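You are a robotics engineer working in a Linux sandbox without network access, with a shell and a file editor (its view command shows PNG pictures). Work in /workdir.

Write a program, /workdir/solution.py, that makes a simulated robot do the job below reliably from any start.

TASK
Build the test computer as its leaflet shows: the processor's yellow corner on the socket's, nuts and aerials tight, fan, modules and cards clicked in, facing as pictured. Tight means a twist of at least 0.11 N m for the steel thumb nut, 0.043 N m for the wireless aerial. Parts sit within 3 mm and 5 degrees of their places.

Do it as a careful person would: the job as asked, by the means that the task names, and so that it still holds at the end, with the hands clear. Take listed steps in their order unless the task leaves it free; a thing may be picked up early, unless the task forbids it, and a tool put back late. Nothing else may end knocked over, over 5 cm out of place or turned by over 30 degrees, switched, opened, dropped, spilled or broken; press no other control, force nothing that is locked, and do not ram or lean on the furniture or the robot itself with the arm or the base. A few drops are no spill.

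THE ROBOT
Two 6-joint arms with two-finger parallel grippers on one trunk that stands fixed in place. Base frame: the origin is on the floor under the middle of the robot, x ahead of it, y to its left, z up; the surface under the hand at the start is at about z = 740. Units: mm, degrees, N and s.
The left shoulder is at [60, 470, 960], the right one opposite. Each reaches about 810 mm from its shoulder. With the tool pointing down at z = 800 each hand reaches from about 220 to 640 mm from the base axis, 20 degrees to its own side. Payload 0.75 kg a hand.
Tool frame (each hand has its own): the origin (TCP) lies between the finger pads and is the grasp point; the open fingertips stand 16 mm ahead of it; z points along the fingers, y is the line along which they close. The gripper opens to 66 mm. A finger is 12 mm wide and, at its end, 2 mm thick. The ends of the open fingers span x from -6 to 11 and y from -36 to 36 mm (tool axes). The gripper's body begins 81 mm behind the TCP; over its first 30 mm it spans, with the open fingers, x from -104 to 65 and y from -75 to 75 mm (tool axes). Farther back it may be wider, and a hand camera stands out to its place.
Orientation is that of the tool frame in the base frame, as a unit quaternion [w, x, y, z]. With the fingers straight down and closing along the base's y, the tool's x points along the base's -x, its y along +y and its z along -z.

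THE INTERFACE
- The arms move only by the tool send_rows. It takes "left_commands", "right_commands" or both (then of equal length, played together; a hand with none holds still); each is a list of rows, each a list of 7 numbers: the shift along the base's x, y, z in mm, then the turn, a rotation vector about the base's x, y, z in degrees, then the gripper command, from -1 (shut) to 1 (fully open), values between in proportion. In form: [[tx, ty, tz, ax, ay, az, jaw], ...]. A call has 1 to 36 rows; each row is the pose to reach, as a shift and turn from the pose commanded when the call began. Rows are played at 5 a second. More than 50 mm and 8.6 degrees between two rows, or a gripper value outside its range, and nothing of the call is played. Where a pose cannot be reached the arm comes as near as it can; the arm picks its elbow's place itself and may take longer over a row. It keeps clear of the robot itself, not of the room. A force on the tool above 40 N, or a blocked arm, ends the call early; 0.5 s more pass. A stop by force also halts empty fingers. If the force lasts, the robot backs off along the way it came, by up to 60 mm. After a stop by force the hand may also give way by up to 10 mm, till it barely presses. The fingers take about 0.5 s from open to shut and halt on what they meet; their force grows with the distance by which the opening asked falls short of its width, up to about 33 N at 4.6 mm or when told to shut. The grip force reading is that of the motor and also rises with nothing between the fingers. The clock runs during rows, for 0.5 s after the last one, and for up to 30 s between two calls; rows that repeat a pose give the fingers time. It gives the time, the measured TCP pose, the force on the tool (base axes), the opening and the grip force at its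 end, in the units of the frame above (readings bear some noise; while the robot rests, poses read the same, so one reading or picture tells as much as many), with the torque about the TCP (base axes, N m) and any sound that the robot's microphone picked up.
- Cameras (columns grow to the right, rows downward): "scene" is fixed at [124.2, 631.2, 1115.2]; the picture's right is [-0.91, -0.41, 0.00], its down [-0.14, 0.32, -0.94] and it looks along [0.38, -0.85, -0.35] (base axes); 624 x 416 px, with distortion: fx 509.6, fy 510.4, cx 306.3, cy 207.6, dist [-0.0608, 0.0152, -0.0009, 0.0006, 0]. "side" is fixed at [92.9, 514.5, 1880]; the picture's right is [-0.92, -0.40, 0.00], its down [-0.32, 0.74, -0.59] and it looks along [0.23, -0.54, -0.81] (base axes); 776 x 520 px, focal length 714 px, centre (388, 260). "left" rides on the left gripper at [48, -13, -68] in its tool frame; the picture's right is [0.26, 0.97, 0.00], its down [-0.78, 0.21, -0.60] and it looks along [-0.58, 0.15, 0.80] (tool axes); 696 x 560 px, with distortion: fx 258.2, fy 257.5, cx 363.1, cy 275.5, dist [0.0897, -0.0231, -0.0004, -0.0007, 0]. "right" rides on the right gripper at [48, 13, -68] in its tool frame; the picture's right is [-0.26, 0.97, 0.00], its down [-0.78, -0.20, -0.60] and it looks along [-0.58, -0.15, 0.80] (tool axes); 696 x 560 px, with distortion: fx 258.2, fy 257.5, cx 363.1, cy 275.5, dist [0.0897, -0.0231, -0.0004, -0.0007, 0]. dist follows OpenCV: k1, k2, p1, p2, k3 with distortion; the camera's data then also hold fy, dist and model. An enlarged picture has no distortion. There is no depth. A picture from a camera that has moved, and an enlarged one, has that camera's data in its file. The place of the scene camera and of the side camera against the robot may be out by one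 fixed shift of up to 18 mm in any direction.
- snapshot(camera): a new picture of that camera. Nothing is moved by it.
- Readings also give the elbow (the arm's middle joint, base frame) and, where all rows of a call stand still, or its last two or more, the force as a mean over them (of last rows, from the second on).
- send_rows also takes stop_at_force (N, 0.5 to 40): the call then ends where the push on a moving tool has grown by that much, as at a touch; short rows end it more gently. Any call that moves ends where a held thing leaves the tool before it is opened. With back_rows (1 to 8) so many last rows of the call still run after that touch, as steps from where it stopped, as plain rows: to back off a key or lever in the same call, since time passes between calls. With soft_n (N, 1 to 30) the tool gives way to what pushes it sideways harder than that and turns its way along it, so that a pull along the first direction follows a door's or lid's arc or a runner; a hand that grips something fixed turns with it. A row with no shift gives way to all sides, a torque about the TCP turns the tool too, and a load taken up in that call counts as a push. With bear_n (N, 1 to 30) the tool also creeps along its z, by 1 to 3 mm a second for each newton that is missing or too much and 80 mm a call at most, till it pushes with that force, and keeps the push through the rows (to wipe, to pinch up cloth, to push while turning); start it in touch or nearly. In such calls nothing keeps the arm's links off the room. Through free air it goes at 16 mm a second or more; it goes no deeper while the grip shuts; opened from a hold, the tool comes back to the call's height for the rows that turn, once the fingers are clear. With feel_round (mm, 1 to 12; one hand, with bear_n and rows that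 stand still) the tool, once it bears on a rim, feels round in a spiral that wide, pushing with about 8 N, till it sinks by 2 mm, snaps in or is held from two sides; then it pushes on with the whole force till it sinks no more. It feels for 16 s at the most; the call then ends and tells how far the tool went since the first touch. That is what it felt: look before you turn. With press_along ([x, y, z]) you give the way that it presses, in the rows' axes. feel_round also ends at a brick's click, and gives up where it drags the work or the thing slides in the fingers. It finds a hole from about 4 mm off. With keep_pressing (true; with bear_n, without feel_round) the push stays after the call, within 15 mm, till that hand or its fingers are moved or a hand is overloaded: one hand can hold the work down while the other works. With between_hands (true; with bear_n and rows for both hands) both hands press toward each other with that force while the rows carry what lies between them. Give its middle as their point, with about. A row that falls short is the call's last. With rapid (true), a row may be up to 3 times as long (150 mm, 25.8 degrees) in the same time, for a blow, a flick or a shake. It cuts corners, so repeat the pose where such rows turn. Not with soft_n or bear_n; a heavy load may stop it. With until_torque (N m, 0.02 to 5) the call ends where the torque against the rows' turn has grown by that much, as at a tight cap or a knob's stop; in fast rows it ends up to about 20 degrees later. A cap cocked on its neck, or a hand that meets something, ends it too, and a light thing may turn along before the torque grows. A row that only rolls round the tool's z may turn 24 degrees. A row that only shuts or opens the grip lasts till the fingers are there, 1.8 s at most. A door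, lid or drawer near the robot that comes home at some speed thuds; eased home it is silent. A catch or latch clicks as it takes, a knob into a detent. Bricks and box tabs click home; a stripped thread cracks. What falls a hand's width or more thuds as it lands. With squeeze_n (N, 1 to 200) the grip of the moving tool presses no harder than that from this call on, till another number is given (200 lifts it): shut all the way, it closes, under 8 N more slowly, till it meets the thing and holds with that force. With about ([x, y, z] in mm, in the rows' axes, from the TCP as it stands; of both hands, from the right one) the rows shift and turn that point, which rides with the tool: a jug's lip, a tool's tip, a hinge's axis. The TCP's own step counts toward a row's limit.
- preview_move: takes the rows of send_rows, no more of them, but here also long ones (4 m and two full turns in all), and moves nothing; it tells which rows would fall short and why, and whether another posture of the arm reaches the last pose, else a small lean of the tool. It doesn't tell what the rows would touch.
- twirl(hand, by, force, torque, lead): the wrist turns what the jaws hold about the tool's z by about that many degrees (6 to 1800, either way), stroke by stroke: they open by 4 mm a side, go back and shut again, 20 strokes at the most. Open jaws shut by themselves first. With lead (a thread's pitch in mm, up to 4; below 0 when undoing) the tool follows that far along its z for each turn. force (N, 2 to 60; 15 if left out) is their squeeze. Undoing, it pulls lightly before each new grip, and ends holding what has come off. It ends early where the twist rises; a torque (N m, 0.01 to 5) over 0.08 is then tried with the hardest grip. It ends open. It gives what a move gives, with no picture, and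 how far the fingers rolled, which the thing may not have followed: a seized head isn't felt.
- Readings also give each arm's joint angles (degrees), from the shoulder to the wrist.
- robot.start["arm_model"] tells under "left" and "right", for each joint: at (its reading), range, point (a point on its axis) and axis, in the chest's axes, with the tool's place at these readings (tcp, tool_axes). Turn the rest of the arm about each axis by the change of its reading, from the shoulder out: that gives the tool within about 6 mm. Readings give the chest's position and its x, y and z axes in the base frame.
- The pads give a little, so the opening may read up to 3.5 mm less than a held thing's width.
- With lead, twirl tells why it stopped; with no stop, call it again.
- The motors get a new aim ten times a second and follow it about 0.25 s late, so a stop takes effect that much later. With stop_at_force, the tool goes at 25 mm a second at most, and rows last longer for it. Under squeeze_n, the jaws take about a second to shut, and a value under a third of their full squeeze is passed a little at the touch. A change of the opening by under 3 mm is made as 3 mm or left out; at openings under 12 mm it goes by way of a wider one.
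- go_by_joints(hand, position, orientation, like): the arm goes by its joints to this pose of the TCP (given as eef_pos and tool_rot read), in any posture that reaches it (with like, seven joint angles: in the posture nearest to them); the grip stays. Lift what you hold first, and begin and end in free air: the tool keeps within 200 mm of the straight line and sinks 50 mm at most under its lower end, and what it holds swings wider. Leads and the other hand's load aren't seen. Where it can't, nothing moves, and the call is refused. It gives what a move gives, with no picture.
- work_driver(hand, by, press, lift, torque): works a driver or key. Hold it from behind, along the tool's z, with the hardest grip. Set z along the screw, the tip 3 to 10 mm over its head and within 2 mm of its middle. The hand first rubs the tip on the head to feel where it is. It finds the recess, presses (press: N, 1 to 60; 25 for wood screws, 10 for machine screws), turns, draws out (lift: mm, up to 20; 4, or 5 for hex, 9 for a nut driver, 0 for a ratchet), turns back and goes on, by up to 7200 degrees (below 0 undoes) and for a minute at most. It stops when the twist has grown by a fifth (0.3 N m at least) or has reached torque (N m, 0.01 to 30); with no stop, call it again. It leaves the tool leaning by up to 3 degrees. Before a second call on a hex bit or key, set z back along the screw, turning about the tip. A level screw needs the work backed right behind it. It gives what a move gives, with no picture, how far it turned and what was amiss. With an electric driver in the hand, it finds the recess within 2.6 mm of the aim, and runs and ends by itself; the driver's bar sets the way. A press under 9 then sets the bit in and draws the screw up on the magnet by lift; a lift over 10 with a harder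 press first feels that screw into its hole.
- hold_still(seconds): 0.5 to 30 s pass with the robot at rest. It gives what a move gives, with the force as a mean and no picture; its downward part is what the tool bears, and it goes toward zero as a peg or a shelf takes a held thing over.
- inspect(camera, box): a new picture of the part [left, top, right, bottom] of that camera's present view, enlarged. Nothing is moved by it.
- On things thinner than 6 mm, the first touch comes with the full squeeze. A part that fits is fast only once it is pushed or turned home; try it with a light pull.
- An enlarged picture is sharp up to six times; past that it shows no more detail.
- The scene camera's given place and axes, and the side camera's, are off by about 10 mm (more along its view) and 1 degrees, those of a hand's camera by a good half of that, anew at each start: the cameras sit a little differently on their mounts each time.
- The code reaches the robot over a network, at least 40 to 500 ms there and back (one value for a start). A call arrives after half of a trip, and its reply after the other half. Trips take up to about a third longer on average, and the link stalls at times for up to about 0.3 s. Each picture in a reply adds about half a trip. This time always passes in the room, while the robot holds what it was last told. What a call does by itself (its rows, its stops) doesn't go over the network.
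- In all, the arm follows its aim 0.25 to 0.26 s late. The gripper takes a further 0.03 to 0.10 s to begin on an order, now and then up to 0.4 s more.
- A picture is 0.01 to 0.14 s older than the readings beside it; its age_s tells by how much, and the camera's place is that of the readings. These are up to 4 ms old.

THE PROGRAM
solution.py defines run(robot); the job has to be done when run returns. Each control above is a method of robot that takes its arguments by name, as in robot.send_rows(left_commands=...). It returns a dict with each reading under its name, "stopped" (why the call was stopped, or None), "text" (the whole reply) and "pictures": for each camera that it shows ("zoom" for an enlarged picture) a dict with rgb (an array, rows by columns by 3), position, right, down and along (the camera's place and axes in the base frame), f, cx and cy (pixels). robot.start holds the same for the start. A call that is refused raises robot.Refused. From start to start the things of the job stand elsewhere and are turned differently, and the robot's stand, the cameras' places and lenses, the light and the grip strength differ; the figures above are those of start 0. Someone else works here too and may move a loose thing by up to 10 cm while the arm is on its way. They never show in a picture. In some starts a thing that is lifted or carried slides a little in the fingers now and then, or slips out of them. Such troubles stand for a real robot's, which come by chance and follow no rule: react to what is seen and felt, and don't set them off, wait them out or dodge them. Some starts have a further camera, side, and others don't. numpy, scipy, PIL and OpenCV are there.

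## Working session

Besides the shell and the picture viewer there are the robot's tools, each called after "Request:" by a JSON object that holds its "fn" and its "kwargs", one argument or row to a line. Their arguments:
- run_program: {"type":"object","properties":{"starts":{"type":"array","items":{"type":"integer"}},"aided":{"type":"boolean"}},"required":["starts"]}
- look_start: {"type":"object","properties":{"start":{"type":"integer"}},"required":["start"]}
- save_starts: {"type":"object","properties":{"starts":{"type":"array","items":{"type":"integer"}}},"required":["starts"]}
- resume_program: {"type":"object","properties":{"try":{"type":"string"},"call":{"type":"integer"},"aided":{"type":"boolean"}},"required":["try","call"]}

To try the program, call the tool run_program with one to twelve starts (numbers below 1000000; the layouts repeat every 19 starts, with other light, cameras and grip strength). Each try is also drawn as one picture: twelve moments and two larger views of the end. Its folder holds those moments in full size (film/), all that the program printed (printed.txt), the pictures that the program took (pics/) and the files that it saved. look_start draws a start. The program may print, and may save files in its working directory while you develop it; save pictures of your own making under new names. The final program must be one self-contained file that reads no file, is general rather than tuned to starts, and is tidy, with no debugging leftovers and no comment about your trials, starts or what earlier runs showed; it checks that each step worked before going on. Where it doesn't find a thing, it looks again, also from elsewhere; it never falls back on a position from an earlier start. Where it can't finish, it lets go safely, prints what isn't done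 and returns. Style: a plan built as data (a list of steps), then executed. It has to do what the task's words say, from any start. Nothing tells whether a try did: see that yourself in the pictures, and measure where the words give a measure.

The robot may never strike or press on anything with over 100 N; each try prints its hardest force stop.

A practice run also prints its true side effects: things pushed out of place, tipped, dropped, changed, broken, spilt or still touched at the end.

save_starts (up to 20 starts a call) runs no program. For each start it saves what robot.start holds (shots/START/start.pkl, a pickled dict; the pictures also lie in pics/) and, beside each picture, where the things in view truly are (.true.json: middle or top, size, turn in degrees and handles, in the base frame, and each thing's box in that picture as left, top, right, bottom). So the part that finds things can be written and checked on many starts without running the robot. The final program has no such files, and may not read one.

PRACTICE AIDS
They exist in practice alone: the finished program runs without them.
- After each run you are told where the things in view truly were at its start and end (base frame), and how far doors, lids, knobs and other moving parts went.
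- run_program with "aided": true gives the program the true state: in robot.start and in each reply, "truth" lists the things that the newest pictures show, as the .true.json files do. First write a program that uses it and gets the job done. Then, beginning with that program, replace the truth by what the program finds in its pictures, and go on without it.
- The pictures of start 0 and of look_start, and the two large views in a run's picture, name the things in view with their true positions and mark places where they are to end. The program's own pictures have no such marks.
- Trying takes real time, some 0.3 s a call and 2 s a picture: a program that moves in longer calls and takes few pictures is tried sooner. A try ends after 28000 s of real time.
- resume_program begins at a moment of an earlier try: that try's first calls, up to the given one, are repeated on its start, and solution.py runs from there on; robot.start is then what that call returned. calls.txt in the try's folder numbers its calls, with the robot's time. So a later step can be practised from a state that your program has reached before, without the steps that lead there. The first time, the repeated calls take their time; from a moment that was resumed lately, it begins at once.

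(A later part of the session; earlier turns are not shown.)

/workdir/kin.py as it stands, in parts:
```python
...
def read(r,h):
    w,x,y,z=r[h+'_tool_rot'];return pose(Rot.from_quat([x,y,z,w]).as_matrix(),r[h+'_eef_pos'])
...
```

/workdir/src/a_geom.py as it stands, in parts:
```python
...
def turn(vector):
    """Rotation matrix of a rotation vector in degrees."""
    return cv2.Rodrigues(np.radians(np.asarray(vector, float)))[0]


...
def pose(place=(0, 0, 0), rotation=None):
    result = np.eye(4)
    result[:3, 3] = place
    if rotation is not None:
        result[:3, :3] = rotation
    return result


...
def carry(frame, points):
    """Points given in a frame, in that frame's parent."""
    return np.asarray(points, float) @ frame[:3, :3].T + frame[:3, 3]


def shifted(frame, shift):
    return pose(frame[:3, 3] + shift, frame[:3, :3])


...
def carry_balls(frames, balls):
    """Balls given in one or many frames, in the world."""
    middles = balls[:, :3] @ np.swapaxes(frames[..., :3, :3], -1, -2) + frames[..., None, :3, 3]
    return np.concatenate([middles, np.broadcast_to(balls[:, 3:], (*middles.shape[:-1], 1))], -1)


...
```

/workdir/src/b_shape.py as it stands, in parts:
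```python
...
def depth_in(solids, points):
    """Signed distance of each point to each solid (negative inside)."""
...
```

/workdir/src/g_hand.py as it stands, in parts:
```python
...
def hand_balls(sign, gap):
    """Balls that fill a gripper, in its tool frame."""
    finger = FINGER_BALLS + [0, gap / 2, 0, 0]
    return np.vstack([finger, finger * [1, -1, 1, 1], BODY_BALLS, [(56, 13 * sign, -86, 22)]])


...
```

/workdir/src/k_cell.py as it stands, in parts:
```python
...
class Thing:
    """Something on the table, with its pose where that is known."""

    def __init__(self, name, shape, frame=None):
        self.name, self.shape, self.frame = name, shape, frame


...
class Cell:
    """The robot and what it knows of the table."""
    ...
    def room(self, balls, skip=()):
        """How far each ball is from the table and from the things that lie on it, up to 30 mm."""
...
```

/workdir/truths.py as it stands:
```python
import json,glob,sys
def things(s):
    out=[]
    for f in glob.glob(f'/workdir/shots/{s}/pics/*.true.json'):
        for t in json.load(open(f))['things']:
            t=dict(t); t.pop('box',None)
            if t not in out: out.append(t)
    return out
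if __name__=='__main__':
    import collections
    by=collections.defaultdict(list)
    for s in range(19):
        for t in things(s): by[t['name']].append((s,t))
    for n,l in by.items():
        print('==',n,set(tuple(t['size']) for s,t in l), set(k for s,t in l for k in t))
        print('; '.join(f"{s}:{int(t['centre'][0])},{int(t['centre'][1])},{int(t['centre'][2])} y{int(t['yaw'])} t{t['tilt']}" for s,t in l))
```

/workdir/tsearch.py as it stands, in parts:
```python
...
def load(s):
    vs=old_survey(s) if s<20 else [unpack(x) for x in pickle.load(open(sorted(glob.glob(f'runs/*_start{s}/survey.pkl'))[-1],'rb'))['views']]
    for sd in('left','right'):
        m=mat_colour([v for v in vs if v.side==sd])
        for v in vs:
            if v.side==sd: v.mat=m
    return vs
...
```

View /tmp/a.png

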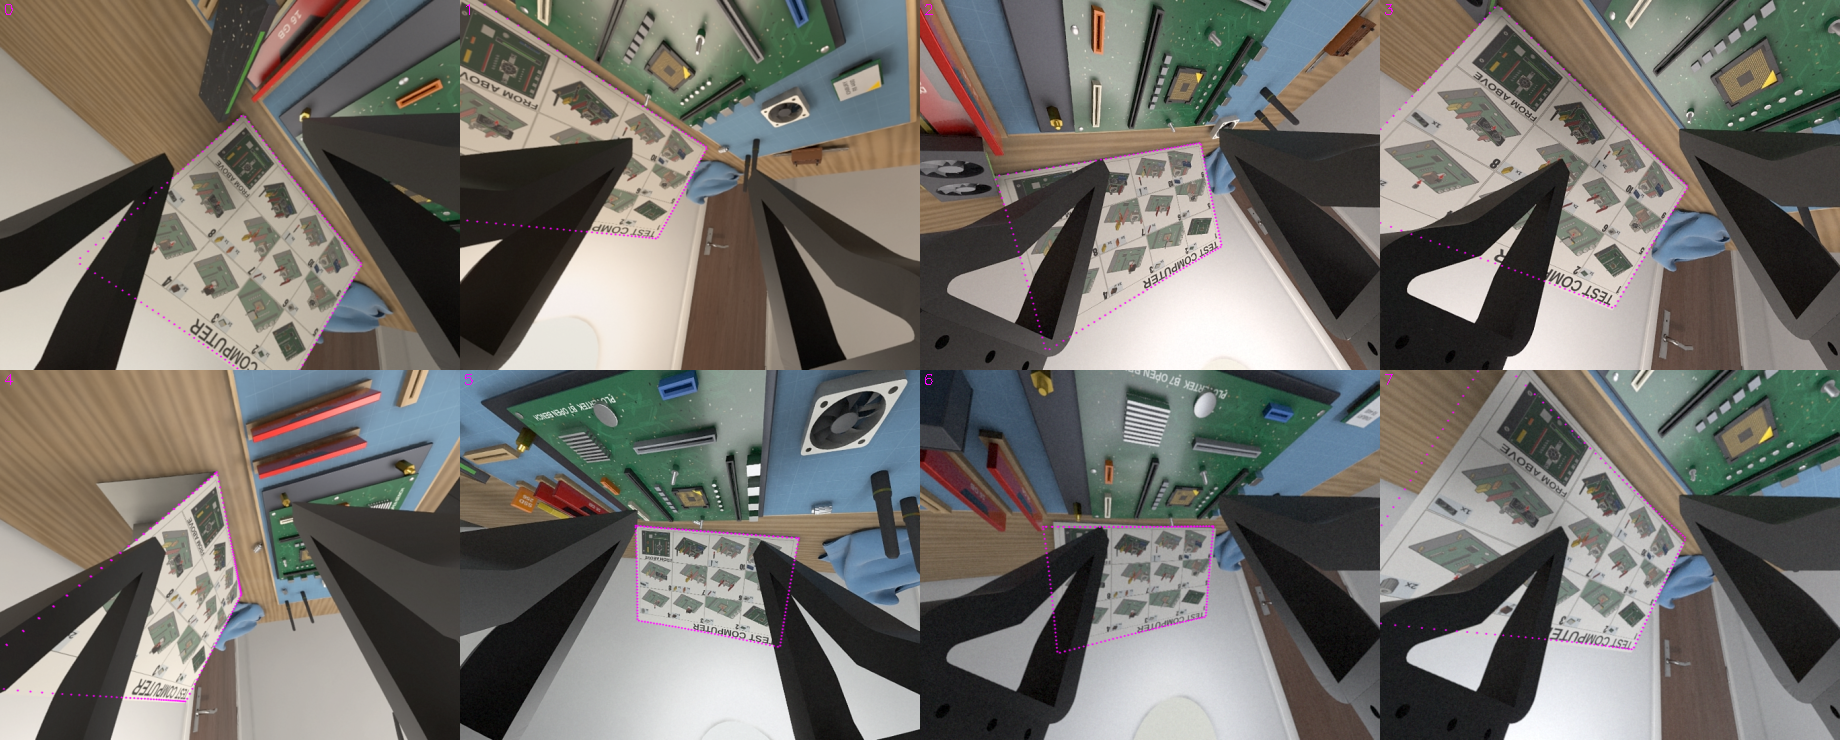

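```bash
cd /workdir && cat > src/m_grips.py <<'E'
from l_survey import *


# ---------------------------------------------------------------- ways to hold the parts

PAD = np.array([(x, 0, z) for z in (15, 11, 7, 3) for x in (0, 3.5, 7)], float)
PAD_WEIGHTS = np.repeat([4, 3, 2, 1], 3) / 30


def needed_room(balls):
    """How far each ball of a hand has to stay from things, in its tool frame."""
    return 0.3 + 0.04 * (TIP - balls[:, 2])


class Grips:
    """The ways to hold a kind of part: the tool's pose in the part's frame, the width, and how poor each grip is."""

    def __init__(self, kind, pinches, alike, weight, centre):
        self.kind, self.weight, self.centre = kind, weight, np.array(centre, float)
        self.alike = np.array([pose(rotation=rz(angle)) for angle in range(0, 360, alike)])
        rows = [row for pinch in pinches for row in self._pinches(*pinch)]
        self.frames, self.widths, self.flaws, self.pushes = (np.array(column) for column in zip(*rows))

    def _pinches(self, solid, axis, spots, depths, flaw, pushes):
        """Grips across an axis of a solid, the fingertips so deep past each spot; pushes: how far off its middle."""
        middle, half = solid[:3], solid[3:6]
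        closing, width = np.eye(3)[axis], 2 * half[axis]
        face = np.where(closing, 99, half if not solid[6] else [3.6, 3.6, half[2]])
        balls = hand_balls(0, width + 6)
        balls = balls[(balls[:, 2] < -12)]
        for spot, depth, angle, side in itertools.product(spots, depths, range(0, 360, 10), (-1, 1)):
            along = turn(angle * closing) @ np.roll(closing, 1)
            axes = np.stack([np.cross(side * closing, along), side * closing, along], 1)
            frame = pose(np.insert(spot, axis, middle[axis]), axes) @ pose((-3.5, 0, depth - TIP))
            pad = carry(frame, PAD)
            cover = PAD_WEIGHTS * (np.abs(pad - middle) < face + 0.3).all(1)
            if cover.sum() < (0.3 if min(face) > 3.2 else 0.15):
                continue
            touch = cover @ pad / cover.sum()
            if (depth_in(self.kind.shape.solids, carry(frame, balls[:, :3])).min(1) < balls[:, 3] + 1).any():
                continue
            lever = norm(np.cross(touch - self.centre, closing))
            yield (frame, width, flaw + 3 * (1 - cover.sum()) ** 2 + 0.06 * self.weight * lever,
                   abs(touch[0]) <= pushes and along[2] < 0.2)


def grid(*axes):
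    return np.array(list(itertools.product(*axes)), float)


def card_grips(kind, alike, weight, places, others=()):
    body = kind.shape.solids[0]
    top = kind.shape.high[2]
    faces = (body, 1, grid(places, (top - 10, top - 20)), (6,), 0, max(0.3 * body[3], 10))
    return Grips(kind, [faces, *others], alike, weight, body[:3])


def all_grips():
    def body(kind, index=0):
        return kind.shape.solids[index]
    whole_processor, whole_memory = box(0, 0, 40, 40, 0, 6)[0], box(0, 0, 126, 5, 0, 36)[0]
    return {grips.kind: grips for grips in (
        Grips(PROCESSOR, [(whole_processor, axis, [(0, 3.5)], (0.5, 1.5, 2.5), 0, 99) for axis in (0, 1)], 360, 0.2, (0, 0, 3)),
        Grips(SINK, [(body(SINK), 1, grid((-12, 0, 12), (9, 15)), (5,), 0, 99),
                     (body(SINK), 0, grid((-12, 0, 12), (15,)), (5,), 1, 99)], 180, 2.5, (0, 0, 9)),
        Grips(NUT, [(body(NUT), 1, grid((0,), (10, 14, 18)), (3, 6), 0, 99)], 15, 0.3, (0, 0, 13)),
        Grips(FAN, [(body(FAN), 1, grid((-12, 0, 12), (8,)), (3, 5.5), 0, 99)], 90, 0.4, (0, 0, 7)),
        Grips(AERIAL, [(body(AERIAL), 1, grid((0,), (50, 70, 90)), (7,), 0.5, 99),
                       (box(0, 0, 14, 14, 0, 34)[0] + np.eye(7)[6], 1, grid((0,), (14, 26)), (7,), 0, 99)],
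              15, 0.2, (0, 0, 45)),
        card_grips(MEMORY, 180, 0.3, (-56, -38, -18, 0, 18, 38, 56),
                   [(whole_memory, 2, grid((-45, -22, 0, 22, 45), (0,)), (2.5,), 2, -1)]),
        card_grips(YELLOW, 180, 0.3, (-16, 0, 16), [(body(YELLOW), 0, grid((0,), (16, 24, 32)), (2, 5), 0.5, 99)]),
        card_grips(ORANGE, 180, 0.2, (-5, 0, 5), [(body(ORANGE), 0, grid((0,), (20, 29, 38)), (1.5, 3.5), 0.5, 99)]),
        card_grips(GRAPHICS, 360, 1.5, (-60, -40, -20, 0, 20, 40, 60),
                   [(body(GRAPHICS), 2, grid((-64, -52, 52, 64), (0,)), (4, 7), 1, -1)]),
        card_grips(SOUND, 360, 0.3, (-24, -10, 0, 10, 24), [(box(0, 0, 70, 9, 6, 50)[0], 2, grid((-24, 24), (0,)), (3,), 1, -1)]))}


def hold_costs(cell, arm, part, place, rise, chosen=None):
    """For each grip, how awkward it is for an arm on a part at a place, with the best tool pose and opening for it.

    The arm also has to reach that pose raised by rise.
    """
    grips = cell.grips[part.kind]
    frames, widths = chosen or (grips.frames, grips.widths)
    tools = place @ grips.alike[:, None] @ frames
    costs, gaps = np.full(tools.shape[:2], np.inf), np.zeros(tools.shape[:2])
    margin = np.minimum(arm.margin(tools), arm.margin(pose((0, 0, rise)) @ tools))
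    valid = (margin > 1.5) & (tools[..., 2, 2] < 0.1)
    for spare, price in ((20, 0), (11, 0.7), (6, 2)):
        for width in np.unique(widths):
            some = valid & (widths == width) & (costs > price + 1)
            if not some.any():
                continue
            gap = min(width + spare, OPEN)
            balls = np.vstack([hand_balls(arm.sign, gap), hand_balls(arm.sign, width)[:2 * len(FINGER_BALLS)]])
            slack = (cell.room(carry_balls(tools[some], balls), [part]) - needed_room(balls)).min(1)
            cost = np.where(slack > 0, price + 3 * np.exp(-np.abs(slack) / 2), np.inf)
            gaps[some] = np.where(cost < costs[some], gap, gaps[some])
            costs[some] = np.minimum(costs[some], cost)
    costs += 3 * np.exp(-np.abs(margin) / 5) + 2.5 * (1 + tools[..., 2, 2])
    best = costs.argmin(0), np.arange(len(frames))
    return costs[best], tools[best], gaps[best]
E
./py - <<'E'
s=open('/workdir/src/k_cell.py').read()
s=s.replace('''    def __init__(self, name, shape, frame=None):
        self.name, self.shape, self.frame = name, shape, frame
''','''    def __init__(self, name, shape, frame=None, kind=None):
        self.name, self.shape, self.frame, self.kind = name, shape, frame, kind
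        self.holder, self.fitted = None, False
''')
open('/workdir/src/k_cell.py','w').write(s)
E
cat > offline.py <<'E'
from mparts import *
from m_grips import *
import time,types
def mb(s): return [t for t in truths.things(s%19) if 'mainboard' in t['name']][0]['centre'][:2]
def fake(s):
    st=pickle.load(open(f'/workdir/shots/{s%19}/start.pkl','rb'));c=Cell(types.SimpleNamespace(start=st))
    for a in c.arms: a.rough_base=pose((-mb(s)[0],-mb(s)[1],-740));a.read=a.aim=a.rest
    c.things=[Thing('mainboard',MAINBOARD,np.eye(4)),Thing('tray',TRAY,np.eye(4))];c.grips=GR
    return c
t0=time.time();GR=all_grips()
def slot(k): x,y,a,b=SLOTS[k];return pose((x,y,SLOT_TOP-TAB),rz(0 if a>b else -90))
GOALS=[(PROCESSOR,pose((*SOCKET,33.6))),(SINK,pose((*SOCKET,39.6))),(NUT,pose((*STUDS[0],54))),(NUT,pose((*STUDS[1],54))),(FAN,pose((*SOCKET,62.8))),(MEMORY,slot('right memory')),(MEMORY,slot('left memory')),(ORANGE,slot('orange')),(YELLOW,slot('yellow')),(GRAPHICS,slot('graphics')),(SOUND,slot('sound')),(AERIAL,pose((*POSTS[0],48))),(AERIAL,pose((*POSTS[1],48)))]
if __name__=='__main__':
    print(time.time()-t0,{k.name:len(g.frames) for k,g in GR.items()})
    print(' '*14,*[f'{k.name[:7]:7s}' for k,_ in GOALS]);done=set()
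    for s in range(19):
        if tuple(mb(s)) in done: continue
        done.add(tuple(mb(s)));c=fake(s);out=[]
        for k,X in GOALS:
            p=Thing(k.name,k.shape,None,k);o=[]
            for a in c.arms:
                co,T,g=hold_costs(c,a,p,X,20);ok=np.isfinite(co)&GR[k].pushes
                o.append(f'{np.degrees(np.arccos(-T[ok,2,2].min())):3.0f}' if ok.any() else '  -')
            out.append('/'.join(o));p.frame=X if k is not NUT else shifted(X,[0,0,-11]);c.things.append(p)
        print(f'{s:2d}',f'{str([int(v) for v in mb(s)]):11s}',*out)
E
time ./py offline.py
```

```text
0.9531309604644775 {'processor': 432, 'heat sink': 620, 'thumb nut': 432, 'fan': 432, 'aerial': 342, 'memory stick': 1184, 'yellow module': 864, 'orange module': 864, 'graphics card': 1162, 'sound card': 848}
               process heat si thumb n thumb n fan     memory  memory  orange  yellow  graphic sound c aerial  aerial 
 0 [440, -120]   -/  0   -/  0  20/  0  50/ 10  40/  0   -/  0  20/ 10   -/  0   -/  0  10/  0   0/  0   -/  0   -/  0
 1 [490, -70]    -/ 30   -/ 20  20/ 10  50/ 30  50/ 20   -/  0  20/  -   -/  0   -/  0  10/  0   0/  0  60/  0   -/  0
 2 [440, -20]   20/ 30  10/ 20   0/ 10  20/ 30  10/ 20   -/  0   0/  -  40/  0   -/  0   0/  0   0/  0  30/  0   -/  0
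 3 [490, -20]    -/  -  30/ 50  10/ 20  40/ 50  30/ 40   -/ 10  10/  -   -/  0   -/ 10   0/ 10   0/ 10  40/  0   -/ 10
 5 [440, -70]   30/ 10  30/ 10  10/  0  40/ 20  30/ 10   -/  0  10/ 40   -/  0   -/  0   0/  0   0/  0  50/  0   -/  0
 6 [490, 80]     0/  -   0/  -   0/ 40  20/  -   0/  -  20/  -   0/  -  20/ 20   -/  -   0/ 40   0/  -  10/  0  50/ 30
 9 [440, 80]     0/  -   0/  -   0/ 30  10/  -   0/  -   0/  -   0/  -  10/ 10  30/ 30   0/ 30   0/ 30  10/  0  40/ 20
10 [490, 30]    20/  -  10/  -   0/ 30  30/  -  10/  -  40/ 30   0/  -  40/ 10   -/ 30   0/ 20   0/ 30  30/  0   -/ 20
13 [540, -70]    -/  -   -/ 40  30/ 20   -/ 50   -/ 40   -/ 20  40/  -   -/  0   -/ 20  20/ 10  10/ 10   -/  0   -/ 20
real	1m9.258s
user	1m8.498s
sys	0m0.466s
```

```bash
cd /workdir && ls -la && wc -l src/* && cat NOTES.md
```

```text
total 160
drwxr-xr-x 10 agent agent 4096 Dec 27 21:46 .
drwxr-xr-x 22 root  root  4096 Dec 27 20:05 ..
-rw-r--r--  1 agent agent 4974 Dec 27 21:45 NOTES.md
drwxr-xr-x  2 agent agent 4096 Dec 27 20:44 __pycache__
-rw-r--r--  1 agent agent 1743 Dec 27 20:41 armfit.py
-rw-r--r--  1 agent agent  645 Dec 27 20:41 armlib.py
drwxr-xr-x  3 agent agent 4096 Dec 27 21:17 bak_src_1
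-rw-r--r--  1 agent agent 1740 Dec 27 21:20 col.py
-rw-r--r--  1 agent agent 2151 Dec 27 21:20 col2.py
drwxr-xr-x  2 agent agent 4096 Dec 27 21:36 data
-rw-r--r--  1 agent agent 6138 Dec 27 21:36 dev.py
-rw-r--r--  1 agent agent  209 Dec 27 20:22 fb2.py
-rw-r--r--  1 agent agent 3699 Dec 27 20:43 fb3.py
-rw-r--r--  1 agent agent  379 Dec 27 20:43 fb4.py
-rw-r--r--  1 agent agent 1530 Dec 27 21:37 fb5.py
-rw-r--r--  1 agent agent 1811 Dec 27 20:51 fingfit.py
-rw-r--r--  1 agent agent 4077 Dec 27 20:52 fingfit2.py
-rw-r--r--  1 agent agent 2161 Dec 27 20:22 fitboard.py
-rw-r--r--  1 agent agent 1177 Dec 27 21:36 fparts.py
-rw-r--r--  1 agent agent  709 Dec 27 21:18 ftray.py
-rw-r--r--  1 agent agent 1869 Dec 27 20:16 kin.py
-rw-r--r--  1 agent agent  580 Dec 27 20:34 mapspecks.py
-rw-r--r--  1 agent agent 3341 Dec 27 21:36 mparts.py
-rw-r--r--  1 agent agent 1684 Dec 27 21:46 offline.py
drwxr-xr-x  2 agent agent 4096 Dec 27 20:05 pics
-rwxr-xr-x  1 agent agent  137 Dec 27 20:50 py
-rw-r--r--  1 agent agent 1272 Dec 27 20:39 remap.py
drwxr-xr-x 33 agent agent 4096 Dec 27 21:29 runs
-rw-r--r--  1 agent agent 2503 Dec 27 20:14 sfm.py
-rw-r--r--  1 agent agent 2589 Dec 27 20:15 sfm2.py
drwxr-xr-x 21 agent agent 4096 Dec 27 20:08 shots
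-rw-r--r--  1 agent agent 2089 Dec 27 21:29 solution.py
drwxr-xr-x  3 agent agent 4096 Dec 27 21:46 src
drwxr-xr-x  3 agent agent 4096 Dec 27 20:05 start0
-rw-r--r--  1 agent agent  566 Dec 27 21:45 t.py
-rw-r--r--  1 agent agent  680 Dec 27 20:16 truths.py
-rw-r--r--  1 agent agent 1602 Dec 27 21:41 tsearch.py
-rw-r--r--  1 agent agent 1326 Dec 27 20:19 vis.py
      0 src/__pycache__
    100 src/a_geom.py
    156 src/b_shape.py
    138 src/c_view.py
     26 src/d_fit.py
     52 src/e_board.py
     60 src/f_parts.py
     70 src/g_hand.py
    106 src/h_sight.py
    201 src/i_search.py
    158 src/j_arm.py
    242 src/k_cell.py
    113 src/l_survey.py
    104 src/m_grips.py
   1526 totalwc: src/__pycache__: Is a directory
```

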